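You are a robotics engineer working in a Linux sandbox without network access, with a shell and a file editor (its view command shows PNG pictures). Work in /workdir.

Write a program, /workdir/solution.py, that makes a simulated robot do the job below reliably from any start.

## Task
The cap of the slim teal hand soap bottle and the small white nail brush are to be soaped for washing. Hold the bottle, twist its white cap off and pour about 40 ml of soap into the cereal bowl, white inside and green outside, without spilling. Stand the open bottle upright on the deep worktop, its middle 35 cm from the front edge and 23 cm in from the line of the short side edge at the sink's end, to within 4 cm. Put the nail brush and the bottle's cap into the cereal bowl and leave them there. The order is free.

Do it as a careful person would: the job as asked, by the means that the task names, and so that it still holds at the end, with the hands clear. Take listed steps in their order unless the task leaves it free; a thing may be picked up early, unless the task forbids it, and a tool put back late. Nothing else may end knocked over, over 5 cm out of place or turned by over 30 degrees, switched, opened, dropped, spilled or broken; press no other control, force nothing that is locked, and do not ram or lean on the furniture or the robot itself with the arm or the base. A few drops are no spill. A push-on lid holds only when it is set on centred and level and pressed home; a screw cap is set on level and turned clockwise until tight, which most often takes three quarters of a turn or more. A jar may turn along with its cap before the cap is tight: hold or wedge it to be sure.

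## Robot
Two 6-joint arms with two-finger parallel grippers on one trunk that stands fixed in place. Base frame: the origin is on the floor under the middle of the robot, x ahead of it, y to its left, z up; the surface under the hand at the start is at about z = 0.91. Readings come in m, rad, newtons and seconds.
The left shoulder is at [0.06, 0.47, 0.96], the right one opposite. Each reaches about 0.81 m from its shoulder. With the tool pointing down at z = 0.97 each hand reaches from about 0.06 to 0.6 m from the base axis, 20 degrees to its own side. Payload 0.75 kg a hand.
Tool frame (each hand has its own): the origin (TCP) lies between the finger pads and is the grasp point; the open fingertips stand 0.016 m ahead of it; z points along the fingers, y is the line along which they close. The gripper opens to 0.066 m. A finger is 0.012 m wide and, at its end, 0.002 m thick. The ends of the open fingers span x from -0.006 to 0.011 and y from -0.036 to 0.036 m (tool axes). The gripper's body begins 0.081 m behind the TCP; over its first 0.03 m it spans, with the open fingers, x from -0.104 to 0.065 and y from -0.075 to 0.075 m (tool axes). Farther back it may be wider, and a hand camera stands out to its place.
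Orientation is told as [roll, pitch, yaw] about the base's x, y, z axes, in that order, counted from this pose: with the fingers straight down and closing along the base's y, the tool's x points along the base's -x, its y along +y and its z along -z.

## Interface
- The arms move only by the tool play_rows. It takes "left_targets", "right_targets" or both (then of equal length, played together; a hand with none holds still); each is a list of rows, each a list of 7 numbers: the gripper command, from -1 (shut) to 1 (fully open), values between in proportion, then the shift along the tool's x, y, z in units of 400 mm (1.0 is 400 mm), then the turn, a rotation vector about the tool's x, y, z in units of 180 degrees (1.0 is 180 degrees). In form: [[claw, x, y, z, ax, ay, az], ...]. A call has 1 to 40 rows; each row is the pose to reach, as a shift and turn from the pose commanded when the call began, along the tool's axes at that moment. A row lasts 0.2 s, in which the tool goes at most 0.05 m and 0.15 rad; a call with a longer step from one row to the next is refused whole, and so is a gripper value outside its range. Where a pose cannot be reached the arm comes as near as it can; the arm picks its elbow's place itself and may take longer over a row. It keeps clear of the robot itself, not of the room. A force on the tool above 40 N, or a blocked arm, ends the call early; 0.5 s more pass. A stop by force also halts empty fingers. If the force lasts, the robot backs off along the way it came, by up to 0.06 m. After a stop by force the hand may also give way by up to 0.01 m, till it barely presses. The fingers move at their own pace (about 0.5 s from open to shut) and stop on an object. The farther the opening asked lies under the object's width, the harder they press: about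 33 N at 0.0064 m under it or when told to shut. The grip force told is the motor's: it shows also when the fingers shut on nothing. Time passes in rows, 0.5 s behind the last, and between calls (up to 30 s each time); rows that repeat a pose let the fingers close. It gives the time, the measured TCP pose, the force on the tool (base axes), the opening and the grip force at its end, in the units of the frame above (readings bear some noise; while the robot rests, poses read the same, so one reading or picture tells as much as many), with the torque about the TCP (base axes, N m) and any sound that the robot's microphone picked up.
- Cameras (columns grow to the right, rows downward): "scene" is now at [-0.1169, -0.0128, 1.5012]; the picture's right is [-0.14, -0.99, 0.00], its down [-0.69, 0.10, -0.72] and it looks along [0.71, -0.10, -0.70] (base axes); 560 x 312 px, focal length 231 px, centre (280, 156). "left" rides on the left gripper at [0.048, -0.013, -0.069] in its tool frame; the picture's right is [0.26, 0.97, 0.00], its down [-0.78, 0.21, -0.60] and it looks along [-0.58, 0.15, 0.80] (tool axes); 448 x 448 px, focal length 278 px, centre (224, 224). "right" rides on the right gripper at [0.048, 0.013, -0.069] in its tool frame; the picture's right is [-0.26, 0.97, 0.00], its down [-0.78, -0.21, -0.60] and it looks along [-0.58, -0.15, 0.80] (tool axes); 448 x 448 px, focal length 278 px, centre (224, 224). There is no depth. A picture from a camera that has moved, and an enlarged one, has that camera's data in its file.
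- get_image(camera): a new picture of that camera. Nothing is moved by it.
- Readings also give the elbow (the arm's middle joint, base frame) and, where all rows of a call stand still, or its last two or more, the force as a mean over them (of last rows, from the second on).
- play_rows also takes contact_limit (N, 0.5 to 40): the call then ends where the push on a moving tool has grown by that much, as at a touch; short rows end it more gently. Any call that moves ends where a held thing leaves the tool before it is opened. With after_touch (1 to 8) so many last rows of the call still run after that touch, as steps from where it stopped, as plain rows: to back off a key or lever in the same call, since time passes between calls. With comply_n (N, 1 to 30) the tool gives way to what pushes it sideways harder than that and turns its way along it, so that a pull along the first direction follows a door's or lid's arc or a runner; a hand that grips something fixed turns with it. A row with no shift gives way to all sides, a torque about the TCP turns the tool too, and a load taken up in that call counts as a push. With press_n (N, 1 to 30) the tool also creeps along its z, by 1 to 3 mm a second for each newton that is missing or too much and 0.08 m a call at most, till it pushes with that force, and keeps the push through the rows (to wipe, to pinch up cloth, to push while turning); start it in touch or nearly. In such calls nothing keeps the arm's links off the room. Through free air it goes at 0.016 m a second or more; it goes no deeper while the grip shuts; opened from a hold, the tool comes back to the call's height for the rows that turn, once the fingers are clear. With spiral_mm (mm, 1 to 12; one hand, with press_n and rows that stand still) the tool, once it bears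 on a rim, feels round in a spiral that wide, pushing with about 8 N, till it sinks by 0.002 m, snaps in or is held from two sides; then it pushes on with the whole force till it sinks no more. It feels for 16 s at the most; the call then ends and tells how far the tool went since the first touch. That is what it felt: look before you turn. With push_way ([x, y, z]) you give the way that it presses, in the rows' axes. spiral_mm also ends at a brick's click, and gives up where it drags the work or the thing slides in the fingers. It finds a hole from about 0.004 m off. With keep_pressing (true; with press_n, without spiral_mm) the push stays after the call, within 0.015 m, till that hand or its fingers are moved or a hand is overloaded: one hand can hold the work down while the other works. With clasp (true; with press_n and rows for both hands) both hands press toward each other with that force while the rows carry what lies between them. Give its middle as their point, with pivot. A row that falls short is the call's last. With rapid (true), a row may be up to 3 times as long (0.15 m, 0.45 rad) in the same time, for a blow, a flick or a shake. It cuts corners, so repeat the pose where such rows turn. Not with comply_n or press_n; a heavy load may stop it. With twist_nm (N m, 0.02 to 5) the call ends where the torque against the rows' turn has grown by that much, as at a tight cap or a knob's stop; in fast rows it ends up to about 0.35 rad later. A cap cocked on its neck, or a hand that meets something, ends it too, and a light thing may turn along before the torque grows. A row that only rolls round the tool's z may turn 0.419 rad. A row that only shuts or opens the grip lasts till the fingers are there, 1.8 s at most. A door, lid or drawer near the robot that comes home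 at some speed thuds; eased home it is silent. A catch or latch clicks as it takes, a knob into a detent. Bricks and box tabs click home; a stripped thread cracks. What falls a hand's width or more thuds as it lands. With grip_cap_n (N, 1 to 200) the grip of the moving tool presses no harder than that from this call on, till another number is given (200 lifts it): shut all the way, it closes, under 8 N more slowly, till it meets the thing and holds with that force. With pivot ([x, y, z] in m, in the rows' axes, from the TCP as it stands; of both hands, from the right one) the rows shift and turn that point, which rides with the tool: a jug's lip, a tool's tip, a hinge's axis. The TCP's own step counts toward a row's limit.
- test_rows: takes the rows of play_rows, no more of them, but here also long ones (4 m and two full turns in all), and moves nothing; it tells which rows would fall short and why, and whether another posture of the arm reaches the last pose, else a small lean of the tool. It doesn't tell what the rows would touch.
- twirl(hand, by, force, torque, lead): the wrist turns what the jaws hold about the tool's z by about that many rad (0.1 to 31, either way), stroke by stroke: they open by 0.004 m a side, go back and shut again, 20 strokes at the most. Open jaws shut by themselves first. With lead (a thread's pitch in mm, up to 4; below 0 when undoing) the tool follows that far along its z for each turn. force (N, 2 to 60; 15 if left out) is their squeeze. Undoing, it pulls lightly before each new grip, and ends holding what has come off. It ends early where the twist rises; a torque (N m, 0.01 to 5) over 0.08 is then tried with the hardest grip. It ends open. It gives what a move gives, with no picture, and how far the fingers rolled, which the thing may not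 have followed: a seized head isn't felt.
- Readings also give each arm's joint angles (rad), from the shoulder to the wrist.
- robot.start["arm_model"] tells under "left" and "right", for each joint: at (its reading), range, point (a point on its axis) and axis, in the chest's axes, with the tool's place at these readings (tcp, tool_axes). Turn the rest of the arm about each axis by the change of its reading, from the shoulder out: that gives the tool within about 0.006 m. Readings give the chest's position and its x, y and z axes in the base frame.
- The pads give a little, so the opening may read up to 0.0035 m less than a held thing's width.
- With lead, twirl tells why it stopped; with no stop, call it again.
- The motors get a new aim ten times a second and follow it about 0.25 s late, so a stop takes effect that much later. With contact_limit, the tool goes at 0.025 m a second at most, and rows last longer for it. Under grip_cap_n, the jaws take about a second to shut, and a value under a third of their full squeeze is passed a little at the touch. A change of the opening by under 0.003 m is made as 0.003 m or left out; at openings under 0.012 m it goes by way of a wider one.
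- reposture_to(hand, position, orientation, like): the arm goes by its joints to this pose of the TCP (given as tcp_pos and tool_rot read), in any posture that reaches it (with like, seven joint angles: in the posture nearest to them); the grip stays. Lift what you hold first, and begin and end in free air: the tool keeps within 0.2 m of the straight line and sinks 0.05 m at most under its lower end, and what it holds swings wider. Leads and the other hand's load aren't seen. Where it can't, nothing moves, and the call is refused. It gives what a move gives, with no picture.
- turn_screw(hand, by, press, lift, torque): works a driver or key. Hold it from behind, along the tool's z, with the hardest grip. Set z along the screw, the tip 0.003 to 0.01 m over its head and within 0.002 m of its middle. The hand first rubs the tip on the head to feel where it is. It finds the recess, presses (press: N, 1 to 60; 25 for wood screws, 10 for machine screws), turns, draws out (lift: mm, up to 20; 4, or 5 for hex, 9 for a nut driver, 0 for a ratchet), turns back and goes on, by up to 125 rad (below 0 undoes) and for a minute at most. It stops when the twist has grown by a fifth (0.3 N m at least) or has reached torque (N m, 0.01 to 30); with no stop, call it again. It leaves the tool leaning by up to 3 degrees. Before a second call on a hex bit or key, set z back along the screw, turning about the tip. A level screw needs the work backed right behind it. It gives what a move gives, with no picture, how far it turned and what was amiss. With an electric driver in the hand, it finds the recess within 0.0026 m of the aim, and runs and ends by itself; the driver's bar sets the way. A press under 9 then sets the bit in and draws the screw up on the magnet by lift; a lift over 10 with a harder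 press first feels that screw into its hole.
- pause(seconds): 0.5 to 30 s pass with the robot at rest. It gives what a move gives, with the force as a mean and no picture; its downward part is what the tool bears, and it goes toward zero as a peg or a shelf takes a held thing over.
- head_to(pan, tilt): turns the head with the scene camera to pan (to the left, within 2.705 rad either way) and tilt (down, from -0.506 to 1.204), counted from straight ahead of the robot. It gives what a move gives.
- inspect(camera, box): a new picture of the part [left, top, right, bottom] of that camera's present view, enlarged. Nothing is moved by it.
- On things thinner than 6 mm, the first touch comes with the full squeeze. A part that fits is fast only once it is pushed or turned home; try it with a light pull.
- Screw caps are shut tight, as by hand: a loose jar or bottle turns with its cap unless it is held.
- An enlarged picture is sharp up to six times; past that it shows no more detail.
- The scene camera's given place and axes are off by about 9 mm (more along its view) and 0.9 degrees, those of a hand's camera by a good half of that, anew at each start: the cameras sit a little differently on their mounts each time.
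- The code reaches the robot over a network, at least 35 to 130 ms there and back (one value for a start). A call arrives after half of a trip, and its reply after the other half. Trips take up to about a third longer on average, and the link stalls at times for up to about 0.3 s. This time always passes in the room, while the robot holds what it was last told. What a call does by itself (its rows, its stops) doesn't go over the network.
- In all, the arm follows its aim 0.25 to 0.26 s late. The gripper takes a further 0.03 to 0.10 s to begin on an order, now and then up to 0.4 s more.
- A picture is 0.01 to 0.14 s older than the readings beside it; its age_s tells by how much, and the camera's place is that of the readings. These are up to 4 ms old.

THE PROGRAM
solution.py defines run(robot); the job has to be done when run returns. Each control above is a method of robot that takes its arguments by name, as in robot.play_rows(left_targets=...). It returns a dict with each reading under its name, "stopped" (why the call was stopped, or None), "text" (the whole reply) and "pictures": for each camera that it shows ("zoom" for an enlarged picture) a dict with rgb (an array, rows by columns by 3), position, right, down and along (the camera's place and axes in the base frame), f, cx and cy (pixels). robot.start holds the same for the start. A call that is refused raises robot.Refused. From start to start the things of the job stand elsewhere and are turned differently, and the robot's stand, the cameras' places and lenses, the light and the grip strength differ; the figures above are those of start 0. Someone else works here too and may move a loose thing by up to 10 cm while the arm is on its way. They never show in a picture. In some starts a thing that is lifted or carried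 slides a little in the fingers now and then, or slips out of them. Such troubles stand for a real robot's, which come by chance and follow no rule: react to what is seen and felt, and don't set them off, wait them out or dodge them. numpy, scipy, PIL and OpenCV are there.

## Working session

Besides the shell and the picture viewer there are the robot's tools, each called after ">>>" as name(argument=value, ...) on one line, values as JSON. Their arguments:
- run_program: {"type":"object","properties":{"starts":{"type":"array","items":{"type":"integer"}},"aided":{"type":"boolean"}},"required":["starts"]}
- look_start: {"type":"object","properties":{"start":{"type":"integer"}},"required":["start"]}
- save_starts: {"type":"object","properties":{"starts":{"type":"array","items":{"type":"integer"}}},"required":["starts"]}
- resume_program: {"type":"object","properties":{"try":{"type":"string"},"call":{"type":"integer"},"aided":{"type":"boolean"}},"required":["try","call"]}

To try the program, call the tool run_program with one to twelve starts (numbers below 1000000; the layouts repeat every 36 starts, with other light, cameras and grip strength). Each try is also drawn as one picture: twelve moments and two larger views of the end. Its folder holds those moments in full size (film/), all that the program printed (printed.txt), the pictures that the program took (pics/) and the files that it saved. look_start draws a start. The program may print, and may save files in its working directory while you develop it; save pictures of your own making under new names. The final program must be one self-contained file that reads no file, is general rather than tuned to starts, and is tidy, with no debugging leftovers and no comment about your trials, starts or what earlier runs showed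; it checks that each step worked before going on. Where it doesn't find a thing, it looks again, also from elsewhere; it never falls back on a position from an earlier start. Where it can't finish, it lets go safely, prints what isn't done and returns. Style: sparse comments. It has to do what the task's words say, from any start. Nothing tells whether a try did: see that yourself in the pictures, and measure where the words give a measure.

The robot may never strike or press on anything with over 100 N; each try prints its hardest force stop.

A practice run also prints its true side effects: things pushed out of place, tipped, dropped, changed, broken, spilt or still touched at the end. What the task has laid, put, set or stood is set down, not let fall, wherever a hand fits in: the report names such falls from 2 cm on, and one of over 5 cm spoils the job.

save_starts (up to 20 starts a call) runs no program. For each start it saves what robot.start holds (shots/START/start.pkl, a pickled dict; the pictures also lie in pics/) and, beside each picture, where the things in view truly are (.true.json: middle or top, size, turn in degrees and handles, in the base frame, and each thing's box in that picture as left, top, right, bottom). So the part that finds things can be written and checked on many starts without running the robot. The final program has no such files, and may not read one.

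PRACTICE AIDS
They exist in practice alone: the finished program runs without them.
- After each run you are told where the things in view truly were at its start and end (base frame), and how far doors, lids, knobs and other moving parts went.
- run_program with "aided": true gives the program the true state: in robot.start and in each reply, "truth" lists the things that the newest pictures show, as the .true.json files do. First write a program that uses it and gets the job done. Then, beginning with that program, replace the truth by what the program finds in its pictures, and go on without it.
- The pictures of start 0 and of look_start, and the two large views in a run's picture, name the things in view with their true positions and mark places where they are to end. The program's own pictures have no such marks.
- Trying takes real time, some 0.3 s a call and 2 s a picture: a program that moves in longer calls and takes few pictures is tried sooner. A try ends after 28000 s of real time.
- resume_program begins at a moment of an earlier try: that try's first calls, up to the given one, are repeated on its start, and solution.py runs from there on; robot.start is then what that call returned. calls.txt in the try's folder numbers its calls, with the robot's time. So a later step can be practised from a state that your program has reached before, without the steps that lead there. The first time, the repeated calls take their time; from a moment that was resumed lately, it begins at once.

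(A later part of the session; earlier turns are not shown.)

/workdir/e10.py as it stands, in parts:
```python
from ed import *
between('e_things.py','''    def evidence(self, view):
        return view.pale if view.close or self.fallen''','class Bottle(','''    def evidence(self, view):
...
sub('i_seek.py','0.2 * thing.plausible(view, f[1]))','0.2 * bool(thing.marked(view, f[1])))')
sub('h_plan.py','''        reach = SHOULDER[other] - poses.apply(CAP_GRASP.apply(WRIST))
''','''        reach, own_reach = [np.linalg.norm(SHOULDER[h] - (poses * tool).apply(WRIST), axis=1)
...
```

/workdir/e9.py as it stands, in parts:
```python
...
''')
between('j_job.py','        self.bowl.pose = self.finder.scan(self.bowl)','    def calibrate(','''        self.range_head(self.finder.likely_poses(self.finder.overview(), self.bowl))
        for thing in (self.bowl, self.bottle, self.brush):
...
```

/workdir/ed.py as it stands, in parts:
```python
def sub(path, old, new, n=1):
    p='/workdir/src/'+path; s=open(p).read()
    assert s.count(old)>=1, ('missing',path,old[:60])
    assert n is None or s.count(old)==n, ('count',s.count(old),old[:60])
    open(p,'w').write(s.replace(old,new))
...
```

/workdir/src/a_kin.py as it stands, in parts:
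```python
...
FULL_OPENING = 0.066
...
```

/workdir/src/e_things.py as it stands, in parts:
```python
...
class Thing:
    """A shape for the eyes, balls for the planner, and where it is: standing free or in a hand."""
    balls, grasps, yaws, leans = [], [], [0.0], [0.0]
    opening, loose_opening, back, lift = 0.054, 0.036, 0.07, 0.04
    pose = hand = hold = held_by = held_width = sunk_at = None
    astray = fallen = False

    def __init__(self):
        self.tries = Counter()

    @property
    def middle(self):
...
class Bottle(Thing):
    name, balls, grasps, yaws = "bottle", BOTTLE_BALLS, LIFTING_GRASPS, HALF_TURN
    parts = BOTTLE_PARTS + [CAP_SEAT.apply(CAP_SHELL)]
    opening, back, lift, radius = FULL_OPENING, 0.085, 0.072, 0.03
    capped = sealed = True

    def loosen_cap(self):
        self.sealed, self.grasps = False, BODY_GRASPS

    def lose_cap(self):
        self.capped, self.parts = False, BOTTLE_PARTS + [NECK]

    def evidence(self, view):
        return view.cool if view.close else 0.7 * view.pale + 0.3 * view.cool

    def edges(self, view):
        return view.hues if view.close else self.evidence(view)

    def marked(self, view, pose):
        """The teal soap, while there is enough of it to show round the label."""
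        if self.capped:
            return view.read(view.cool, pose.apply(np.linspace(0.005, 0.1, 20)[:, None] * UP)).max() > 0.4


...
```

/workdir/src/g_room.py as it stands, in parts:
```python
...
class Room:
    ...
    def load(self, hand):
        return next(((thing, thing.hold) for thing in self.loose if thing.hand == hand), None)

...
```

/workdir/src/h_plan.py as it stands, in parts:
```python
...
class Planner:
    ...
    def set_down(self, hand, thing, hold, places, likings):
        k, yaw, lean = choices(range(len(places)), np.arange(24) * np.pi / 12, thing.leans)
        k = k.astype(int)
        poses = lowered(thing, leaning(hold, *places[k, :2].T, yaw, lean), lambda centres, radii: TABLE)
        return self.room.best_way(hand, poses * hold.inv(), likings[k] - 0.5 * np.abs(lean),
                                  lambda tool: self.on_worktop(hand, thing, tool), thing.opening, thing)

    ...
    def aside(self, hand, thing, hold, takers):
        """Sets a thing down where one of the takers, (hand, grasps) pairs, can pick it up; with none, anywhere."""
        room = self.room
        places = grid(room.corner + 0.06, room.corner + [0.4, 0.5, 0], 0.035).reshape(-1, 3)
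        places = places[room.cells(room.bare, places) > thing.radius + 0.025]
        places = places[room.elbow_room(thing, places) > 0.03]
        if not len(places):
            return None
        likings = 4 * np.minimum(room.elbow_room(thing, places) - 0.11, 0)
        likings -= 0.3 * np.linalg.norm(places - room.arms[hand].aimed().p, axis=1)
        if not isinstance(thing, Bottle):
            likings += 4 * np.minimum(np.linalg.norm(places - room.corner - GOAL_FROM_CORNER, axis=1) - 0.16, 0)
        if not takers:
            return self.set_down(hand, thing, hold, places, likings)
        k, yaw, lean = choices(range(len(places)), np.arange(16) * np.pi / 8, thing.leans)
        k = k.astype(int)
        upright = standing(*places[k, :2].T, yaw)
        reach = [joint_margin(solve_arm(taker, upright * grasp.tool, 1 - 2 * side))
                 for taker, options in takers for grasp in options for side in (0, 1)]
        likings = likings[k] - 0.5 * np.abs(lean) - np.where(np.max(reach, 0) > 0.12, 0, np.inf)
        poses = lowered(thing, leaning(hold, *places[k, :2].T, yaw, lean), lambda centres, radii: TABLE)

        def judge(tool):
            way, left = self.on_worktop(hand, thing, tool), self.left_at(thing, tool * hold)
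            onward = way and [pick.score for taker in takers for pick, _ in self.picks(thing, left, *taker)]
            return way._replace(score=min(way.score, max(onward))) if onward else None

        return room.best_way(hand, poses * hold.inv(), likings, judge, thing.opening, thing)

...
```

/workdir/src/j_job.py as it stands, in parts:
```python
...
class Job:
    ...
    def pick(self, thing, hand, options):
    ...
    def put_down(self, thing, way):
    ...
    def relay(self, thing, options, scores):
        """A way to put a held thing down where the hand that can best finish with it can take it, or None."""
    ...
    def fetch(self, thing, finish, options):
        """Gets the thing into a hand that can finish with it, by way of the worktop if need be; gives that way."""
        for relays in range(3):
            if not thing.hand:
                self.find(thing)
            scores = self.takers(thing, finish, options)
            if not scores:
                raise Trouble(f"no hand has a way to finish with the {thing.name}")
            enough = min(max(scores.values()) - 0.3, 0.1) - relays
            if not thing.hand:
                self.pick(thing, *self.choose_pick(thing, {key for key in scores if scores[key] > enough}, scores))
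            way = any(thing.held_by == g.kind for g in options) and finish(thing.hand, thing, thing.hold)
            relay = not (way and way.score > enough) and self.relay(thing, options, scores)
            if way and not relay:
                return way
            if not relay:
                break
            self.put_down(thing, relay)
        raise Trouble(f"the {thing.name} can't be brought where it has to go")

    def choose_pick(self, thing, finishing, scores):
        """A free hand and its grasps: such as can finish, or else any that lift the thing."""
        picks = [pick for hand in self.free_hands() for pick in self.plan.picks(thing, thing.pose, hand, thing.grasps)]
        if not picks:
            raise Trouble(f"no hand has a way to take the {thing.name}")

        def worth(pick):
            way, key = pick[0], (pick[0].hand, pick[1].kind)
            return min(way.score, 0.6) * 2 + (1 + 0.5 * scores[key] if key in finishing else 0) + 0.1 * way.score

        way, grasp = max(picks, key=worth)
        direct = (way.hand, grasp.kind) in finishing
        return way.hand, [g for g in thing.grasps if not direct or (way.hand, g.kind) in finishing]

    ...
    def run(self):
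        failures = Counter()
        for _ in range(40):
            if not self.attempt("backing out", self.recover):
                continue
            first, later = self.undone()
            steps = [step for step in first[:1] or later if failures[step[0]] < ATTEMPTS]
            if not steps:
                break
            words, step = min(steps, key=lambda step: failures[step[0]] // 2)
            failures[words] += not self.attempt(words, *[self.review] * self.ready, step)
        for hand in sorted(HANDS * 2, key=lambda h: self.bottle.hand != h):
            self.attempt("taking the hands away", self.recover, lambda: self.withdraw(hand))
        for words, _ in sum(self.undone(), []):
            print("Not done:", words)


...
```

```bash
cd /workdir; cat src/g_room.py; cat sim.py
```

```text
# ---------------------------------------------------------------- keeping clear

Way = namedtuple("Way", "score hand joints poses")
PARK = np.array([0.0, -0.5, 1.75, 0.0, 1.6, 0.0])
FOREARM_SHARES, FOREARM_RADII = np.array([0.0, 0.16, 0.33, 0.5, 0.7, 0.9]), [0.05, 0.055, 0.055, 0.04, 0.035, 0.035]
BOWL_SECTION = np.vstack([np.linspace((0, WALL_HEIGHT[0]), (WALL_RADIUS[0], WALL_HEIGHT[0]), 10),
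                          np.column_stack([WALL_RADIUS + 0.001, WALL_HEIGHT])[::-3]])
CELL = 0.004

# What a route keeps to, best first: room round the arm, room round the bottle should it slide, the bottle's tilt.
LEEWAYS = ((0.03, 0.008, 0.55), (0.03, -1.0, 0.7), (0.015, -1.0, 0.85))


def hand_balls(hand, opening):
    """Balls (x, y, z, radius) that fill a hand, in its tool frame. The fingertips may pass closer than the rest."""
    finger = [(0.002, 0.001, 0.012, -0.006), (0.002, 0.002, -0.004, 0.002)]
    finger += [(k * x, y, z, r) for k in (-1, 1) for x, y, z, r in
               ((0.008, 0.006, -0.025, 0.008), (0.014, 0.012, -0.05, 0.014), (0.012, 0.02, -0.072, 0.018))]
    fingers = [(x, k * (opening / 2 + y), z, r) for k in (-1, 1) for x, y, z, r in finger]
    rail = [(x, y, -0.096, 0.019) for x in (-0.014, 0.014) for y in (-0.058, -0.02, 0.02, 0.058)]
    camera = [(0.05, -0.013 * SIDE[hand], -0.078, 0.017)]
    motor = [(-0.055, 0, -0.115, 0.022), (-0.09, -0.008, -0.112, 0.025), (-0.09, 0.008, -0.112, 0.025)]
    return np.array(fingers + rail + camera + motor + [(0, 0, z, 0.035) for z in (-0.13, -0.165)])


def arm_balls(hand, q, opening, load=None):
    """Centres, for each row of joint angles, and radii of the balls of an arm and of what it holds."""
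    elbow, wrist, tool = arm_points(hand, np.atleast_2d(q))
    own = hand_balls(hand, opening)
    if load:
        own = np.vstack([own, np.column_stack(load[0].balls_at(load[1]))])
    forearm = wrist[:, None] + FOREARM_SHARES[:, None] * (elbow - wrist)[:, None]
    return np.concatenate([tool.apply(own[:, :3]), forearm], 1), np.append(own[:, 3], FOREARM_RADII)


def ball_gap(balls, others):
    """For each row of balls, the least distance from the others."""
    centres, radii = balls
    gaps = cdist(centres.reshape(-1, 3), others[0].reshape(-1, 3)) - others[1]
    return (gaps.min(1).reshape(centres.shape[:-1]) - radii).min(-1)


def ease(margin, gap=1.0):
    """From 0 (won't do) to 1 (ample room for the joints and round the hand)."""
    return np.minimum(ramp(margin, 0.1, 0.35), ramp(gap, 0.004, 0.025))


class Room:
    """What the arms have to keep clear of."""

    def __init__(self, arms, bowl, loose):
        self.arms, self.bowl, self.loose = arms, bowl, loose
        self.corner, self.bare, self.layers = None, None, []

    def chart(self, view, corner):
        """Whatever isn't bare worktop or a thing of the job is clutter: low where the work is, taller around it."""
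        self.corner = corner
        points = grid(corner - 0.1, corner + [0.8, 1.3, 0], CELL)
        x, y, _ = np.moveaxis(points - corner, -1, 0)
        known = [part for thing in self.loose if thing.pose for part in thing.parts_at(thing.pose) +
                 [thing.pose.apply(ring(thing.radius, thing.radius, 0))]]
        if self.bowl.pose:
            known.append(self.bowl.pose.apply(np.vstack([RIM, ring(0.07, 0.07, 0.01)])))
        free = np.maximum(view.bare, cv2.dilate(view.mask(known), np.ones((9, 9))) / np.float32(255))
        used = ndimage.binary_opening((view.read(free, points) < 0.5) & (x > 0.02) & (y > 0.02), np.ones((3, 3)))
        bulky = ndimage.binary_opening(used & (view.read(view.pale, points) < 0.3), np.ones((4, 4)))
        bulky |= ndimage.binary_erosion(ndimage.binary_fill_holes(used), np.ones((17, 17)))
        heights = {0.05: bulky, 0.11: used & (y > WORK_WIDTH + 0.03), 0.27: used & (x > WORK_DEPTH + 0.04) | (x > 0.6)}
        self.layers = [(top, np.float32(ndimage.distance_transform_edt(~cells) * CELL))
                       for top, cells in heights.items() if cells.any()]
        self.bare = np.float32(ndimage.distance_transform_edt(~used & (x > 0) & (y > 0)) * CELL)

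    def cells(self, image, points):
        return sample(image, (points - self.corner + 0.1)[..., 1::-1] / CELL)

    def load(self, hand):
        return next(((thing, thing.hold) for thing in self.loose if thing.hand == hand), None)

    def present(self, hand):
        arm = self.arms[hand]
        return arm_balls(hand, arm.aim, arm.width(), self.load(hand))

    def standing_things(self, but=None):
        return [thing for thing in self.loose if thing.pose and not thing.hand and thing is not but]

    def on_worktop(self, but=None):
        """The same, and the bowl."""
        return [self.bowl] * bool(self.bowl.pose and self.bowl is not but) + self.standing_things(but)

    def whereabouts(self, thing):
        return self.arms[thing.hand].pose() * thing.hold if thing.hand else thing.pose

    def could_meet(self, hand, path, thing):
        """For each row of joint angles, whether the thing could be in the arm's way if someone had moved it."""
        centres, radii = arm_balls(hand, path, FULL_OPENING, self.load(hand))
        near = np.linalg.norm((centres - thing.pose.p)[..., :2], axis=-1) - radii < thing.radius + 0.11
        return (near & (centres[..., 2] - radii < TABLE + thing.height + 0.02)).any(-1)

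    def gap(self, balls, but=None):
        """For each row of balls, the least distance from the worktop and what stands on it."""
        points, radii = balls
        height = points[..., 2] - TABLE
        gaps = height
        for top, distance in self.layers:
            gaps = np.minimum(gaps, np.hypot(self.cells(distance, points), np.maximum(height - top, 0)))
        if self.bowl.pose:
            section = np.stack([np.linalg.norm((points - self.bowl.pose.p)[..., :2], axis=-1), height], -1)
            gaps = np.minimum(gaps, cdist(section.reshape(-1, 2), BOWL_SECTION).min(1).reshape(gaps.shape))
        things = [ball_gap(balls, thing.balls_at(thing.pose)) for thing in self.standing_things(but)]
        return np.min([(gaps - radii).min(-1), *things], 0)

    def slid_gap(self, bottle, hold, tools):
        """The same for a held bottle, were it to slide down to its shoulder in the fingers."""
        slide = max(BOTTLE_SECTIONS[-1][2] - hold.inv().p[2], 0.0)
        return self.gap(bottle.balls_at(tools * hold * Pose(-slide * UP)), bottle)

    def elbow_room(self, thing, places):
        """How far a thing at these places would stand from the other things of the job."""
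        gaps = [np.linalg.norm((places - t.pose.p)[..., :2], axis=-1) - t.radius for t in self.on_worktop(thing)]
        return np.min([np.ones(len(places)), *gaps], 0) - thing.radius

    def rate(self, hand, poses, opening, but=None, load=None, spare=None):
        """The way through an array of tool poses, or None; spare(balls) may tell of one more gap."""
        tracks = [q for q in (track(hand, poses, bend) for bend in (1, -1)) if q is not None]
        if not tracks:
            return None
        q = max(tracks, key=lambda q: ease(joint_margin(q).min()) + 0.1 * (q[0, 4] * self.arms[hand].aim[4] > 0))
        balls = arm_balls(hand, q, opening, load)
        gap = min(self.gap(balls, but).min(), spare(balls).min() if spare else 1.0)
        score = float(ease(joint_margin(q).min(), gap))
        return Way(score, hand, q, poses) if score > 0 else None

    def best_way(self, hand, ends, likings, judge, opening, but=None):
        """The best of the ways that judge(end) finds for an array of tool poses, or None."""
        q = [solve_arm(hand, ends, bend) for bend in (1, -1)]
        q = np.where((joint_margin(q[0]) > joint_margin(q[1]))[:, None], *q)
        bounds = np.where(ease(joint_margin(q)) > 0, ease(joint_margin(q)) + likings, -np.inf)
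        order = np.argsort(-bounds)[:np.isfinite(bounds).sum()]
        best, floor, judged = None, -np.inf, 0
        for batch in np.split(order, np.arange(300, len(order), 300)):
            if not len(batch) or bounds[batch[0]] <= floor or judged > 300:
                break
            room = ease(joint_margin(q[batch]), self.gap(arm_balls(hand, q[batch], opening), but))
            for bound, k in sorted(zip((room + likings[batch])[room > 0], batch[room > 0]), reverse=True):
                if bound > floor:
                    way, judged = judge(ends[k]), judged + 1
                    if way and way.score + likings[k] > floor:
                        best = way._replace(score=way.score + likings[k])
                        floor = best.score + 0.02
        return best

    def route(self, hand, goal):
        """Rows of joint angles that lead to the goal, with the bottle kept fairly upright, or None."""
        paths = (self.route_within(hand, goal, np.array(leeway[:2]), leeway[2]) for leeway in LEEWAYS)
        return next((path for path in paths if path is not None), None)

    def route_within(self, hand, goal, clearances, open_tilt):
        arm, load, other = self.arms[hand], self.load(hand), self.present(OTHER[hand])
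        bottle = load and isinstance(load[0], Bottle)
        most_tilt = np.pi if not bottle else 1.0 if load[0].sealed else open_tilt

        def gaps(q):
            balls = arm_balls(hand, q, max(arm.width(), arm.opening()), load)
            slid = self.slid_gap(*load, tool_at(hand, np.atleast_2d(q))) if bottle else 1.0
            return np.array([np.min([self.gap(balls), ball_gap(balls, other)]), np.min(slid)])

        def tilt(q):
            return np.arccos(np.clip((tool_at(hand, q) * load[1]).R[..., 2, 2], -1, 1)).max() if load else 0.0

        ends = [tool_at(hand, q) for q in (arm.aim, goal)]
        halfway = through(ends, 0.15, 0.7, WRIST)
        poses = [pose.shifted(up * UP + back * unit((SHOULDER[hand] - pose.p) * [1, 1, 0]))
                 for pose in ends + [halfway[k] for k in range(1, len(halfway.p) - 1)]
                 for up, back in ((0, 0), (0.05, 0), (0.11, 0), (0.18, 0), (0.03, 0.08), (0.11, 0.08), (0.2, 0.14))]
        stops = [q for pose in poses for q in (solve_arm(hand, pose, 1), solve_arm(hand, pose, -1))]
        stops += [np.array([q[0], -0.2, dip + np.arccos(0.999 * end.R[2, 2]), q[3], np.copysign(0.2, q[4]), -q[3]])
                  for q, end in zip((arm.aim, goal), ends) for dip in (0.2, -0.05)]
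        stops = np.array([arm.aim, goal, PARK] + [q for q in stops if joint_margin(q) > 0.09])
        least = [np.minimum(gaps(q) - 0.003, clearances) for q in stops[:2]] + [clearances] * (len(stops) - 2)
        tilts = [max(tilt(q) + 0.05, most_tilt) for q in stops[:2]] + [most_tilt] * (len(stops) - 2)
        usable = [k for k, q in enumerate(stops) if k < 2 or tilt(q) < most_tilt and all(gaps(q) > clearances)]
        queue, reached = [(0.0, [0])], set()
        while queue:
            cost, path = heapq.heappop(queue)
            k = path[-1]
            if k in reached:
                continue
            if k:
                j = path[-2]
                line = joint_line(stops[j], stops[k], 0.04)
                if tilt(line) > max(tilts[j], tilts[k]) or any(gaps(line) < np.minimum(least[j], least[k])):
                    continue
            if k == 1:
                legs = zip(stops[path], stops[path[1:]])
                return np.vstack([joint_line(a, b, 0.05 if bottle else 0.08)[1:] for a, b in legs])
            reached.add(k)
            for j in set(usable) - reached:
                length = np.linalg.norm((stops[j] - stops[k]) * [1, 1, 0.7, 0.3, 0.4, 0.2])
                heapq.heappush(queue, (cost + 0.1 + length, path + [j]))
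"""Plan-level simulation: kinematic body, true sight."""
import pickle,glob,time,sys,builtins
src=''.join(open(f).read() for f in sorted(glob.glob('/workdir/src/[a-k]_*.py'))); exec(compile(src,'sol','exec'),globals())
np.set_printoptions(suppress=True,linewidth=190,precision=2)
L=pickle.load(open('layouts.pkl','rb'))
def mk(d):
    v=View.__new__(View); v.__dict__.update(d); v.pose=Pose(*v.pose); v.close=False; return v
D={int(r.split('start')[1]):{k:mk(d) for k,d in V.items()} for r,T,V in pickle.load(open('sc.pkl','rb'))}
class FArm(Arm):
    def __init__(s,h): s.hand=h; s.aim=PARK.copy(); s.grip=1.; s.way_out=[]; s.in_step=True; s.w=.066
    def pose(s): return s.aimed()
    def width(s): return s.w
class FBody(Body):
    def __init__(s): s.arms={h:FArm(h) for h in HANDS}; s.rows=0
    def play(s,h,path): s.arms[h].aim=np.array(path[-1]); s.rows+=len(path)+3
    def reposture(s,h,q): s.arms[h].aim=np.array(q)
    def settle(s,*a): s.rows+=8
    def call(s,*a,**k): pass
    def set_grip(s,h,w): a=s.arms[h]; a.grip=2*w/FULL_OPENING-1; a.w=max(w,.027); return a.w
class FFinder:
    looks=0
    def moved(s,*a): s.looks+=1; return False
    slides=()
    def hold_of(s,b):
        if not s.slides: return None
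        x=s.slides.pop(0)
        if x is None: return None
        down=-b.hold.R[:,2]; h=b.hold.inv().p[2]; d=min(x[0],.14-h)
        s.job.log.append('SL%.0f/%.0f'%(d*1000,np.degrees(x[2]))); b.held_width=0
        return Pose(down*d+[0,0,x[1]],turn(Y,x[2]))*b.hold
    def close_up(s,*a): return None
    def spot(s,v,t,*a): return t.pose
    def respot(s,v,t): return t.pose
    def from_head(s,t,*a): return t.pose
    def follow_rim(s,v): return True
    def strayed(s,*a): return 0.
class SJob(Job):
    def __init__(s,i,seed=None):
        s.body=FBody(); s.arms=s.body.arms; s.log=[]; s.low=9
        s.bowl,s.bottle,s.cap,s.brush=Bowl(),Bottle(),Cap(),Brush(); room=s.room=Room(s.arms,s.bowl,[s.bottle,s.cap,s.brush])
        def put(l): s.bowl.pose=standing(*l['bowl']); s.bottle.pose=standing(*l['bottle'],np.radians(l['byaw'])); s.brush.pose=standing(*l['brush'],np.radians(l['nyaw']))
        j=i if i in D else 0
        put(L[j]); v=D[j]['scene']; v.grade(worktop_tint(v)); room.chart(v,np.r_[L[j]['corner'],TABLE]); room.corner=np.r_[L[i]['corner'],TABLE]; put(L[i])
        class E:
            whole=v
            def look(h): return 1
        s.eyes=E; s.plan=Planner(room,E); s.finder=FFinder(); s.ready=True; s.checked=False; s.poured=0; s.flow_tilt=1.2; s.note=''
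        s.finder.job=s
        if seed and seed>=100:
            rng=np.random.default_rng(seed*100+i)
            def sl(): return (rng.choice([0,.012,.03,.05]),rng.uniform(-.01,.01),rng.uniform(-.3,.3))
            s.finder.slides=[None]*int(rng.integers(0,4))+[sl(),sl() if rng.random()<.6 else None]
        elif seed:
            rng=np.random.default_rng(seed*100+i); t=[s.bowl,s.bottle,s.brush][(seed+i)%3]
            for _ in range(200):
                d=heading(rng.uniform(0,7))*rng.uniform(.05,.1); p=(t.pose.p+d)[None]
                if room.elbow_room(t,p)[0]>.02 and room.cells(room.bare,p)[0]>t.radius+.01 and (t is s.bottle or span(p[0],s.goal())>t.radius+.05) and p[0,0]<room.corner[0]+.42:
                    t.pose=standing(*p[0,:2],t.pose.yaw()+rng.uniform(-.2,.2)); s.note='%s->%s'%(t.name[:4],p[0,:2]); break
    def reach_cap(s,h,seat): o=s.arms[OTHER[h]]; s.log.append('U e%.2f/%.2f sg%.0f'%(o.aim[2]-ELBOW_OFFSET,s.arms[h].aim[2]-ELBOW_OFFSET,1000*s.room.slid_gap(s.bottle,s.bottle.hold,through([o.aimed()]*2)).min())); s.body.move(h,seat); s.arms[h].way_out=[seat.backed(.06)]
    def twist_off(s,h,x): s.bottle.loosen_cap(); s.body.set_grip(h,0); s.body.rows+=150
    def soap_poured(s,sp): return max(s.poured,(np.degrees(s.flow_tilt)-87)*10)
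    def lower(s,h,tool): s.body.move(h,tool); return tool
    def check_sunk(s,t,h,at):
        t.sunk_at,t.pose=s.plan.sunk_at(t,at),None; s.leave(h); m=at.apply(t.middle)
        s.log.append('f%.0f/r%.0f'%((m[2]-t.middle[2]-TABLE-WALL_HEIGHT[0])*1000,span(m,s.bowl.pose.p)*1000))
    def pick(s,t,h,o):
        w,g=s.plan.picks(t,t.pose,h,o)[0]; s.log.append('%s+%s%.1f'%(h[0].upper(),t.name[:2],w.score-g.liking)); s.low=min(s.low,w.score-g.liking); Job.pick(s,t,h,o)
    def put_down(s,t,w): s.log.append('-%s%.1f'%(t.name[:2],w.score)); Job.put_down(s,t,w)
    def fetch(s,t,f,o):
        w=Job.fetch(s,t,f,o); s.log.append('%s%s%.1f'%(t.hand[0],f.__name__[:4],w.score)); return w
_rw=Room.route_within
def rw(s,h,g,c,t):
    r=_rw(s,h,g,c,t)
    if t>.55: LEE.append('LEE%.2f%s'%(t,'' if r is not None else 'x'))
    return r
Room.route_within=rw; LEE=[]
def one(a):
    LEE.clear()
    global print
    i,seed=a; j=SJob(i,seed); t0=time.process_time(); out=[]
    print=lambda *a: (j.log.append('['+' '.join(a).replace('Trouble in ','')[:90]+']'), out.append(a))
    try: j.run()
    except Exception as e:
        import traceback; j.log.append(traceback.format_exc()); out.append(['Not done'])
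    bad=any('Not done' in a[0] for a in out)
    return ('FAIL' if bad else 'warn' if out else 'ok  '),'%2d/%d %s cpu%.0f t%.0f looks%d off%.0f | '%(i,seed,j.note,time.process_time()-t0,j.body.rows*.2,j.finder.looks,span(j.bottle.pose.p,j.goal())*1000)+' '.join(j.log+LEE)
if __name__=='__main__':
    from multiprocessing import Pool
    seeds=[int(x) for x in sys.argv[1].split(',')]; starts=[int(x) for x in sys.argv[2].split(',')] if len(sys.argv)>2 else range(36)
    with Pool(2) as p:
        for r in p.imap(one,[(i,s) for s in seeds for i in starts]): builtins.print(*r,flush=True)
```

```bash
cd /workdir; export OMP_NUM_THREADS=1; cat ed.py; grep -h FAIL sim100.txt sim01.txt | cut -c1-900
```

```text
def sub(path, old, new, n=1):
    p='/workdir/src/'+path; s=open(p).read()
    assert s.count(old)>=1, ('missing',path,old[:60])
    assert n is None or s.count(old)==n, ('count',s.count(old),old[:60])
    open(p,'w').write(s.replace(old,new))
def between(path, a, b, new):
    p='/workdir/src/'+path; s=open(p).read()
    i=s.index(a); j=s.index(b,i)
    open(p,'w').write(s[:i]+new+s[j:])
FAIL  2/1 bowl->[ 0.66 -0.04] cpu12 t317 looks36 off20 | L+bo1.0 -bo0.9 R+bo1.0 rpour0.6 U e0.91/1.00 sg18 rpour0.6 -bo0.9 [putting the cap in the bowl: no hand has a way to finish with the cap] [putting the cap in the bowl: no hand has a way to finish with the cap] R+bo1.0 -bo1.0 R+bo1.0 rto_g-0.6 -bo-0.6 R+na0.4 -na0.7 R+na0.9 rinto-1.3 f36/r25 [putting the cap in the bowl: no hand has a way to finish with the cap] [putting the cap in the bowl: no hand has a way to finish with the cap] [putting the cap in the bowl: no hand has a way to finish with the cap] [putting the cap in the bowl: no hand has a way to finish with the cap] -ca0.3 [Not done: putting the cap in the bowl]
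FAIL 26/1 bowl->[0.69 0.  ] cpu11 t165 looks12 off0 | L+bo1.0 lpour-0.3 U e1.17/0.78 sg18 lpour-0.3 -bo1.0 [putting the cap in the bowl: no hand has a way to finish with the cap] [putting the cap in the bowl: no hand has a way to finish with the cap] [putting the nail brush in the bowl: no hand has a way to finish with the nail brush] [putting the nail brush in the bowl: no hand has a way to finish with the nail brush] [putting the cap in the bowl: no hand has a way to finish with the cap] [putting the cap in the bowl: no hand has a way to finish with the cap] [putting the nail brush in the bowl: no hand has a way to finish with the nail brush] [putting the nail brush in the bowl: no hand has a way to finish with the nail brush] [putting the cap in the bowl: no hand has a way to finish with the cap] [putting the cap in the bowl: no hand has a way to finish with the cap] [putting the nail
FAIL 29/2 bott->[ 0.68 -0.01] cpu3 t0 looks0 off52 | [unscrewing the cap: no hand has a way to take the bottle] [unscrewing the cap: no hand has a way to take the bottle] [unscrewing the cap: no hand has a way to take the bottle] [unscrewing the cap: no hand has a way to take the bottle] [unscrewing the cap: no hand has a way to take the bottle] [unscrewing the cap: no hand has a way to take the bottle] [Not done: unscrewing the cap] [Not done: pouring the soap] [Not done: standing the bottle in its place] [Not done: putting the cap in the bowl] [Not done: putting the nail brush in the bowl]
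FAIL 17/103  cpu14 t243 looks29 off44 | R+bo0.7 rpour0.6 U e1.04/0.74 sg11 rpour0.6 -bo1.0 SL0/16 [standing the bottle in its place: the bottle has slid in the fingers] -bo0.9 SL0/10 [standing the bottle in its place: the bottle has slid in the fingers] -ca0.1 L+ca0.6 linto-0.3 f14/r25 L+na0.9 -na0.7 L+na0.9 linto-0.1 f16/r0 [standing the bottle in its place: the bottle can't be brought where it has to go] [standing the bottle in its place: the bottle can't be brought where it has to go] [standing the bottle in its place: the bottle can't be brought where it has to go] [standing the bottle in its place: the bottle can't be brought where it has to go] [Not done: standing the bottle in its place]
FAIL  0/104  cpu6 t37 looks8 off49 | R+bo1.0 rpour0.7 SL12/12 [unscrewing the cap: the bottle has slid in the fingers] rpour1.0 SL12/16 [unscrewing the cap: the bottle has slid in the fingers] [unscrewing the cap: the bottle can't be brought where it has to go] [unscrewing the cap: the bottle can't be brought where it has to go] [unscrewing the cap: the bottle can't be brought where it has to go] [unscrewing the cap: the bottle can't be brought where it has to go] [Not done: unscrewing the cap] [Not done: pouring the soap] [Not done: standing the bottle in its place] [Not done: putting the cap in the bowl] [Not done: putting the nail brush in the bowl]
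FAIL  2/1 bowl->[ 0.66 -0.04] cpu15 t323 looks36 off20 | L+bo1.0 -bo0.9 R+bo1.0 rpour0.6 U e0.91/1.00 sg21 rpour0.6 -bo0.9 [putting the cap in the bowl: no hand has a way to finish with the cap] [putting the cap in the bowl: no hand has a way to finish with the cap] R+bo1.0 -bo1.0 R+bo1.0 rto_g-0.6 -bo-0.6 R+na0.4 -na0.7 R+na0.9 rinto-1.3 f36/r25 [putting the cap in the bowl: no hand has a way to finish with the cap] [putting the cap in the bowl: no hand has a way to finish with the cap] [putting the cap in the bowl: no hand has a way to finish with the cap] [putting the cap in the bowl: no hand has a way to finish with the cap] -ca0.3 [Not done: putting the cap in the bowl]
FAIL 26/1 bowl->[0.69 0.  ] cpu14 t171 looks13 off0 | L+bo1.0 lpour-0.3 U e1.17/0.78 sg21 lpour-0.3 -bo1.0 [putting the cap in the bowl: no hand has a way to finish with the cap] [putting the cap in the bowl: no hand has a way to finish with the cap] [putting the nail brush in the bowl: no hand has a way to finish with the nail brush] [putting the nail brush in the bowl: no hand has a way to finish with the nail brush] [putting the cap in the bowl: no hand has a way to finish with the cap] [putting the cap in the bowl: no hand has a way to finish with the cap] [putting the nail brush in the bowl: no hand has a way to finish with the nail brush] [putting the nail brush in the bowl: no hand has a way to finish with the nail brush] [putting the cap in the bowl: no hand has a way to finish with the cap] [putting the cap in the bowl: no hand has a way to finish with the cap] [putting the nail
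```

```bash
cd /workdir; export OMP_NUM_THREADS=1; grep -E "^(warn|FAIL) +(22/104|11/105|15/105)" sim100.txt | cut -c1-1400; cat src/i_seek.py
```

```text
warn 22/104  cpu21 t372 looks59 off0 | R+bo1.0 rpour0.7 U e0.91/1.00 sg18 rpour0.7 -bo1.0 SL30/9 [standing the bottle in its place: the bottle has slid in the fingers] -bo1.0 SL28/-6 [standing the bottle in its place: the bottle has slid in the fingers] -ca0.3 L+ca0.6 -ca0.4 L+ca0.6 -ca0.4 [putting the cap in the bowl: the cap can't be brought where it has to go] L+ca0.6 -ca0.4 L+ca0.6 -ca0.4 L+ca0.6 -ca0.4 [putting the cap in the bowl: the cap can't be brought where it has to go] L+na0.9 -na0.7 L+na0.9 -na0.7 L+na0.9 linto-1.4 f38/r25 -bo0.9 R+bo1.0 rto_g1.0 -bo1.0 R+ca0.7 rinto0.6 f15/r25
warn 11/105  cpu39 t501 looks86 off10 | L+bo1.0 -bo0.9 R+bo1.0 rpour0.7 U e1.02/0.76 sg18 rpour0.7 -bo0.6 SL50/-0 [standing the bottle in its place: the bottle has slid in the fingers] -bo0.8 SL5/-15 [standing the bottle in its place: the bottle has slid in the fingers] -ca0.3 L+ca0.6 -ca0.5 L+ca0.6 -ca0.5 [putting the cap in the bowl: the cap can't be brought where it has to go] L+ca0.6 -ca0.5 L+ca0.6 -ca0.5 L+ca0.6 -ca0.5 [putting the cap in the bowl: the cap can't be brought where it has to go] L+na0.9 -na0.7 L+na0.9 -na0.7 L+na0.9 -na0.7 [putting the nail brush in the bowl: the nail brush can't be brought where it has to go] L+na0.9 -na0.7 L+na0.9 -na0.7 L+na0.9 -na0.7 [putting the nail brush in the bowl: the nail brush can't be brought where it has to go] -bo0.8 R+bo1.0 rto_g0.6 -bo0.6 R+ca0.7 rinto0.2 f17/r25 R+na0.9 rinto0.5 f12/r0
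warn 15/105  cpu30 t456 looks88 off0 | R+bo1.0 rpour0.6 U e1.04/0.74 sg11 rpour0.6 -bo1.0 SL0/11 [standing the bottle in its place: the bottle has slid in the fingers] -bo1.0 SL12/9 [standing the bottle in its place: the bottle has slid in the fingers] -ca0.3 L+ca0.6 -ca0.5 L+ca0.6 -ca0.5 [putting the cap in the bowl: the cap can't be brought where it has to go] L+ca0.6 -ca0.5 L+ca0.6 -ca0.5 L+ca0.6 -ca0.5 [putting the cap in the bowl: the cap can't be brought where it has to go] L+na0.9 -na0.7 L+na0.9 -na0.7 L+na0.9 -na0.7 [putting the nail brush in the bowl: the nail brush can't be brought where it has to go] L+na0.9 -na0.7 L+na0.9 -na0.7 L+na0.9 -na0.7 [putting the nail brush in the bowl: the nail brush can't be brought where it has to go] -bo0.9 R+bo1.0 rto_g1.0 -bo1.0 R+ca0.7 rinto0.6 f12/r12 R+na0.9 rinto0.8 f17/r12


# ---------------------------------------------------------------- keeping track of things

STILL = 0.008


class Finder:
    """Finds the things of the job in pictures, knowing where the others are."""

    def __init__(self, room, eyes):
        self.room, self.eyes = room, eyes

    def clear_for(self, view, thing):
        """The pixels that neither the robot nor the other things of the job take up."""
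        room, parts = self.room, []
        for other in [room.bowl, *room.loose]:
            pose = other is not thing and not other.astray and room.whereabouts(other)
            if pose and view.shows(pose.apply(other.middle), -view.size[0] / 3):
                parts += other.parts_at(pose)
        return view.clear * (cv2.dilate(view.mask(parts), np.ones((3, 3))) == 0)

    def close_up(self, thing, near):
        return self.eyes.zoom(near + thing.middle, 0.42)

    def match(self, view, thing, near, reach):
        """The thing's likeliest pose within about that reach of a place, and how well it shows there."""
        clear = self.clear_for(view, thing)
        score, pose = search(view, clear, thing, near, reach, 0.004, thing.yaws)
        if np.abs(pose.p - near)[:2].max() > reach - 0.006:
            score, pose = search(view, clear, thing, pose.p, 0.024, 0.004, thing.yaws)
        pose, share = fit_standing(view, thing, pose)
        return pose, score * share

    def rematch(self, view, thing, old):
        """The same for a thing that should still stand at that pose."""
        reach = 0.004 if isinstance(thing, Bottle) else 0.016
        score, pose = search(view, self.clear_for(view, thing), thing, old.p, reach, 0.004, [old.yaw()])
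        pose, share = fit_standing(view, thing, pose, old)
        return pose, score * share

    def proof_needed(self, view, thing, pose):
        """A thing that doesn't show its mark has to show better, above all among clutter."""
        room, marked = self.room, thing.marked(view, pose)
        others = [other.balls_at(other.pose) for other in room.standing_things(thing) if not other.astray]
        if thing.balls and any(ball_gap(thing.balls_at(pose), balls) < -0.012 for balls in others):
            return np.inf
        if marked:
            return 0.3
        behind = view.on_level(view.project(pose.p + 0.02 * UP), TABLE)
        if room.bare is None or room.cells(room.bare, pose.p) < 0.008 or room.cells(room.bare, behind) < 0.002:
            return 0.55 if marked is None else np.inf
        return 0.45 if marked is not None else 0.22 if thing.fallen else 0.3

    def spot(self, view, thing, near, reach):
        pose, proof = self.match(view, thing, near, reach)
        return pose if proof > self.proof_needed(view, thing, pose) else None

    def respot(self, view, thing):
        pose, proof = self.rematch(view, thing, thing.pose)
        return pose if proof > (0.12 if view.close else 0.18) and span(pose.p, thing.pose.p) < 0.02 else None

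    def strayed(self, thing, old):
        """How far the head sees a thing from where it saw it before; None where too much is hidden to tell."""
        view = self.close_up(thing, old.p)
        pose, proof = self.match(view, thing, old.p, 0.08)
        off = min(span(pose.p, old.p), span(pose.p, thing.pose.p))
        doubtful = off > STILL and self.rematch(view, thing, old)[1] > 0.85 * proof
        return None if doubtful or proof < self.proof_needed(view, thing, pose) else off

    def from_head(self, thing, near, reach=0.04):
        return self.spot(self.close_up(thing, near), thing, near, reach)

    def overview(self):
        return self.eyes.zoom(self.room.corner + [0.25, 0.3, 0.03], 0.95)

    def likely_poses(self, view, thing):
        corner, clear = self.room.corner, self.clear_for(view, thing)
        tiles = grid(corner + 0.06, corner + [WORK_DEPTH - 0.05, WORK_WIDTH, 0], 0.125).reshape(-1, 3)
        found = [search(view, clear, thing, tile, 0.064, 0.008, thing.yaws) for tile in tiles]
        found = sorted((f for f in found if f[0] > 0.2), key=lambda f: -f[0] - 0.2 * bool(thing.marked(view, f[1])))
        return [pose for _, pose in found[:5]]

    def scan(self, thing, view=None):
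        """Tries the likeliest places of the work area that a view, or else the head, shows."""
        view = view or self.overview()
        for rough in self.likely_poses(view, thing):
            pose = self.spot(view, thing, rough.p, 0.04) if view.close else self.from_head(thing, rough.p)
            if pose:
                return pose

    def vacated(self, view, thing):
        """Whether bare worktop shows where the thing should be."""
        middle = thing.pose.apply(thing.middle)
        if not view.shows(middle, -view.size[0] / 8):
            return False
        depth = ndimage.distance_transform_edt(view.mask(thing.parts_at(thing.pose)))
        core = depth > 0.15 * thing.radius * view.pixels_per_metre(middle)
        return core.any() and (view.bare * self.clear_for(view, thing))[core].mean() > (0.45 if view.close else 0.22)

    def moved(self, thing, hand=None):
        """Whether the head, or an empty hand, sees that a thing has left its place. One that is hidden hasn't."""
        view = self.close_up(thing, thing.pose.p)
        if self.respot(view, thing):
            return False
        pose = self.spot(view, thing, thing.pose.p, 0.1)
        if pose:
            return span(pose.p, thing.pose.p) > 0.02
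        if self.vacated(view, thing):
            return True
        view = hand and not self.room.load(hand) and self.eyes.look(hand)
        return bool(view) and self.vacated(view, thing) and not self.respot(view, thing)

    def follow_rim(self, view):
        """Refits the bowl, of which much may be hidden; tells whether it still stands there."""
        bowl = self.room.bowl
        pose, share = fit_standing(view, bowl, bowl.pose)
        if share > 0.3:
            bowl.pose = pose
        return share > 0.3

    def gauge(self, bottle):
        """The millilitres in the bowl, or None where the puddle is hidden."""
        bowl = self.room.bowl
        view = self.eyes.zoom(bowl.pose.p + 0.04 * UP, 0.3)
        pose, share = fit_rim(view, bowl.pose)
        if share < 0.3 or span(pose.p, bowl.pose.p) > 0.02:
            bowl.astray = True
            raise Trouble("the bowl isn't where it was")
        hidden = cv2.dilate(view.mask(bottle.parts_at(self.room.whereabouts(bottle))), np.ones((25, 25))) > 0
        return soap_in_bowl(view, pose, hidden)

    def hold_of(self, bottle):
        """The bottle's pose in the hand as the head sees it, or None where its broad side doesn't show."""
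        tool, head = self.room.arms[bottle.hand].pose(), self.eyes.whole
        middle = (tool * bottle.hold).apply(bottle.middle)
        if abs(tool.R[:, 1] @ heading(bearing(middle - head.pose.p))) < 0.5 or not head.shows(middle, 20):
            return None
        view = self.eyes.zoom(middle, 0.42)
        hold, sureness = fit_held(view, self.clear_for(view, bottle), bottle, tool)
        return hold if sureness > 0.33 else None
```

```bash
cd /workdir; export OMP_NUM_THREADS=1; cp -r src old/src037; cat > /tmp/e.py <<'EOF'
from ed import *
sub('e_things.py', '''    balls, grasps, yaws, leans = [], [], [0.0], [0.0]
''', '''    balls, grasps, yaws, leans, lean_cost = [], [], [0.0], [0.0], 0.5
''')
sub('e_things.py', '''    opening, back, lift, radius = FULL_OPENING, 0.085, 0.072, 0.03
''', '''    opening, back, lift, radius = FULL_OPENING, 0.085, 0.072, 0.03
    leans, lean_cost = (0.0, -0.18, 0.18), 12.0
''')
sub('h_plan.py', '''likings[k] - 0.5 * np.abs(lean),
''', '''likings[k] - thing.lean_cost * np.abs(lean),
''')
sub('h_plan.py', '''likings = likings[k] - 0.5 * np.abs(lean) - np.where''', '''likings = likings[k] - thing.lean_cost * np.abs(lean) - np.where''')
sub('j_job.py', '''            if not thing.hand:
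                self.pick(thing, *self.choose_pick(thing, {key for key in scores if scores[key] > enough}, scores))
''', '''            if not thing.hand:
                finishing = {key for key in scores if scores[key] > enough}
                self.free_one({hand for hand, _ in finishing})
                self.pick(thing, *self.choose_pick(thing, finishing, scores))
''')
sub('j_job.py', '''    def choose_pick(self''', '''    def free_one(self, hands):
        """Has one of these hands set its load aside, unless one is empty."""
        loads = [self.room.load(hand) for hand in sorted(hands)]
        way = all(loads) and self.relay(loads[0][0], [], {})
        if way:
            self.put_down(loads[0][0], way)

    def choose_pick(self''')
sub('j_job.py', '''            words, step = min(steps, key=lambda step: failures[step[0]] // 2)
''', '''            words, step = min(steps, key=lambda step: failures[step[0]] // (4 if self.bottle.hand else 2))
''')
EOF
PYTHONPATH=. python3 /tmp/e.py; time python3 sim.py 103,104,105 17,0,22,11,15 | cut -c1-600
```

```text
warn 17/103  cpu11 t290 looks37 off0 | R+bo0.7 rpour0.6 U e1.04/0.74 sg11 rpour0.6 -bo1.0 SL0/16 [standing the bottle in its place: the bottle has slid in the fingers] -bo0.9 SL0/10 [standing the bottle in its place: the bottle has slid in the fingers] -bo-1.3 -ca0.1 R+ca0.6 rinto0.5 f15/r25 L+na0.9 -na0.7 R+na0.9 rinto0.7 f15/r0 R+bo1.0 rto_g1.0 -bo1.0
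warn  0/103  cpu10 t261 looks25 off0 | R+bo1.0 rpour0.7 U e0.91/1.00 sg18 rpour0.7 -bo1.0 SL12/8 [standing the bottle in its place: the bottle has slid in the fingers] -bo1.0 -ca0.3 R+ca0.7 rinto0.6 f12/r12 L+na0.9 -na0.7 R+na0.9 rinto0.8 f17/r12
warn 22/103  cpu8 t254 looks32 off0 | R+bo1.0 rpour0.7 SL50/-6 [unscrewing the cap: the bottle has slid in the fingers] -bo0.9 R+bo1.0 rpour0.7 U e0.91/1.00 sg18 rpour0.7 -bo1.0 -ca0.3 R+ca0.6 rinto0.5 f15/r25 R+na0.8 rinto0.8 f16/r0
ok   11/103  cpu9 t301 looks31 off10 | L+bo1.0 -bo0.9 SL0/-3 R+bo1.0 rpour0.7 SL0/-2 U e1.02/0.76 sg18 rpour0.7 -bo0.6 -ca0.3 R+ca0.7 rinto0.2 f17/r25 L+na0.9 -na0.7 R+na0.9 rinto0.4 f17/r12
ok   15/103  cpu6 t227 looks28 off0 | R+bo1.0 rpour0.6 U e1.04/0.74 sg11 rpour0.6 -bo1.0 -ca0.3 R+ca0.6 rinto0.5 f15/r25 R+na0.8 rinto0.9 f12/r0
warn 17/104  cpu12 t304 looks36 off0 | R+bo0.7 rpour0.6 U e1.04/0.74 sg11 rpour0.6 SL50/-15 [pouring the soap: the bottle has slid in the fingers] -bo0.9 SL0/9 [pouring the soap: the bottle has slid in the fingers] -bo0.9 R+bo1.0 rpour0.7 -bo1.0 -ca0.1 R+ca0.6 rinto0.5 f15/r25 L+na0.9 -na0.7 R+na0.9 rinto0.7 f15/r0
warn  0/104  cpu12 t302 looks33 off0 | R+bo1.0 rpour0.7 SL12/12 [unscrewing the cap: the bottle has slid in the fingers] rpour1.0 SL12/16 [unscrewing the cap: the bottle has slid in the fingers] -bo-1.2 R+bo1.0 rpour0.7 U e0.91/1.00 sg18 rpour0.7 -bo1.0 -ca0.3 R+ca0.7 rinto0.6 f12/r12 L+na0.9 -na0.7 R+na0.9 rinto0.8 f17/r12
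warn 22/104  cpu7 t231 looks22 off11 | R+bo1.0 rpour0.7 U e0.91/1.00 sg18 rpour0.7 -bo1.0 SL30/9 [standing the bottle in its place: the bottle has slid in the fingers] -bo1.0 SL28/-6 [standing the bottle in its place: the bottle has slid in the fingers] -bo0.9 -ca0.3 R+ca0.6 rinto0.5 f15/r25 R+na0.8 rinto0.8 f16/r0
warn 11/104  cpu11 t349 looks43 off10 | L+bo1.0 -bo0.9 R+bo1.0 rpour0.7 U e1.02/0.76 sg18 rpour0.7 SL50/3 [pouring the soap: the bottle has slid in the fingers] -bo0.9 SL0/-14 [pouring the soap: the bottle has slid in the fingers] -bo0.9 R+bo1.0 rpour0.7 -bo0.6 -ca0.3 R+ca0.7 rinto0.2 f17/r25 L+na0.9 -na0.7 R+na0.9 rinto0.4 f17/r12
warn 15/104  cpu7 t225 looks29 off0 | R+bo1.0 rpour0.6 SL0/6 U e1.04/0.74 sg11 rpour0.6 SL0/8 [pouring the soap: the bottle has slid in the fingers] rpour0.8 -bo1.0 -ca0.3 R+ca0.6 rinto0.5 f15/r25 R+na0.8 rinto0.9 f12/r0
ok   17/105  cpu11 t258 looks31 off0 | R+bo0.7 rpour0.6 U e1.04/0.74 sg11 rpour0.6 -bo1.0 -ca0.1 R+ca0.6 rinto0.5 f15/r25 L+na0.9 -na0.7 R+na0.9 rinto0.7 f15/r0
warn  0/105  cpu12 t261 looks25 off11 | R+bo1.0 rpour0.7 U e0.91/1.00 sg18 rpour0.7 -bo1.0 SL30/-7 [standing the bottle in its place: the bottle has slid in the fingers] -bo1.0 -ca0.3 R+ca0.7 rinto0.6 f12/r12 L+na0.9 -na0.7 R+na0.9 rinto0.8 f17/r12
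ok   22/105  cpu7 t221 looks21 off0 | R+bo1.0 rpour0.7 U e0.91/1.00 sg18 rpour0.7 -bo1.0 -ca0.3 R+ca0.6 rinto0.5 f15/r25 R+na0.8 rinto0.8 f16/r0
warn 11/105  cpu14 t354 looks59 off10 | L+bo1.0 -bo0.9 R+bo1.0 rpour0.7 U e1.02/0.76 sg18 rpour0.7 -bo0.6 SL50/-0 [standing the bottle in its place: the bottle has slid in the fingers] -bo0.8 SL5/-15 [standing the bottle in its place: the bottle has slid in the fingers] -bo0.8 -ca0.3 R+ca0.7 rinto0.2 f17/r25 L+na0.9 -na0.7 R+na0.9 rinto0.4 f17/r12 R+bo1.0 rto_g0.6 -bo0.6
warn 15/105  cpu7 t274 looks45 off0 | R+bo1.0 rpour0.6 U e1.04/0.74 sg11 rpour0.6 -bo1.0 SL0/11 [standing the bottle in its place: the bottle has slid in the fingers] -bo1.0 SL12/9 [standing the bottle in its place: the bottle has slid in the fingers] -bo0.9 -ca0.1 R+ca0.6 rinto0.7 f17/r25 R+na0.8 rinto0.9 f12/r0 R+bo1.0 rto_g1.0 -bo1.0
real	1m14.281s
user	2m21.270s
sys	0m3.050s
```

```bash
cd /workdir; export OMP_NUM_THREADS=1; python3 sim.py 0,106 > sim2.txt; cut -c1-4 sim2.txt | sort | uniq -c; grep FAIL sim2.txt | cut -c1-500; grep -c LEE sim2.txt; awk '{print $3}' sim2.txt | sort | uniq -c | tail -20
```

```text
     45 ok  
     27 warn
2
     10 cpu10
      6 cpu11
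      3 cpu12
      1 cpu13
      1 cpu14
      1 cpu16
      1 cpu5
     17 cpu6
     11 cpu7
     15 cpu8
      6 cpu9
```

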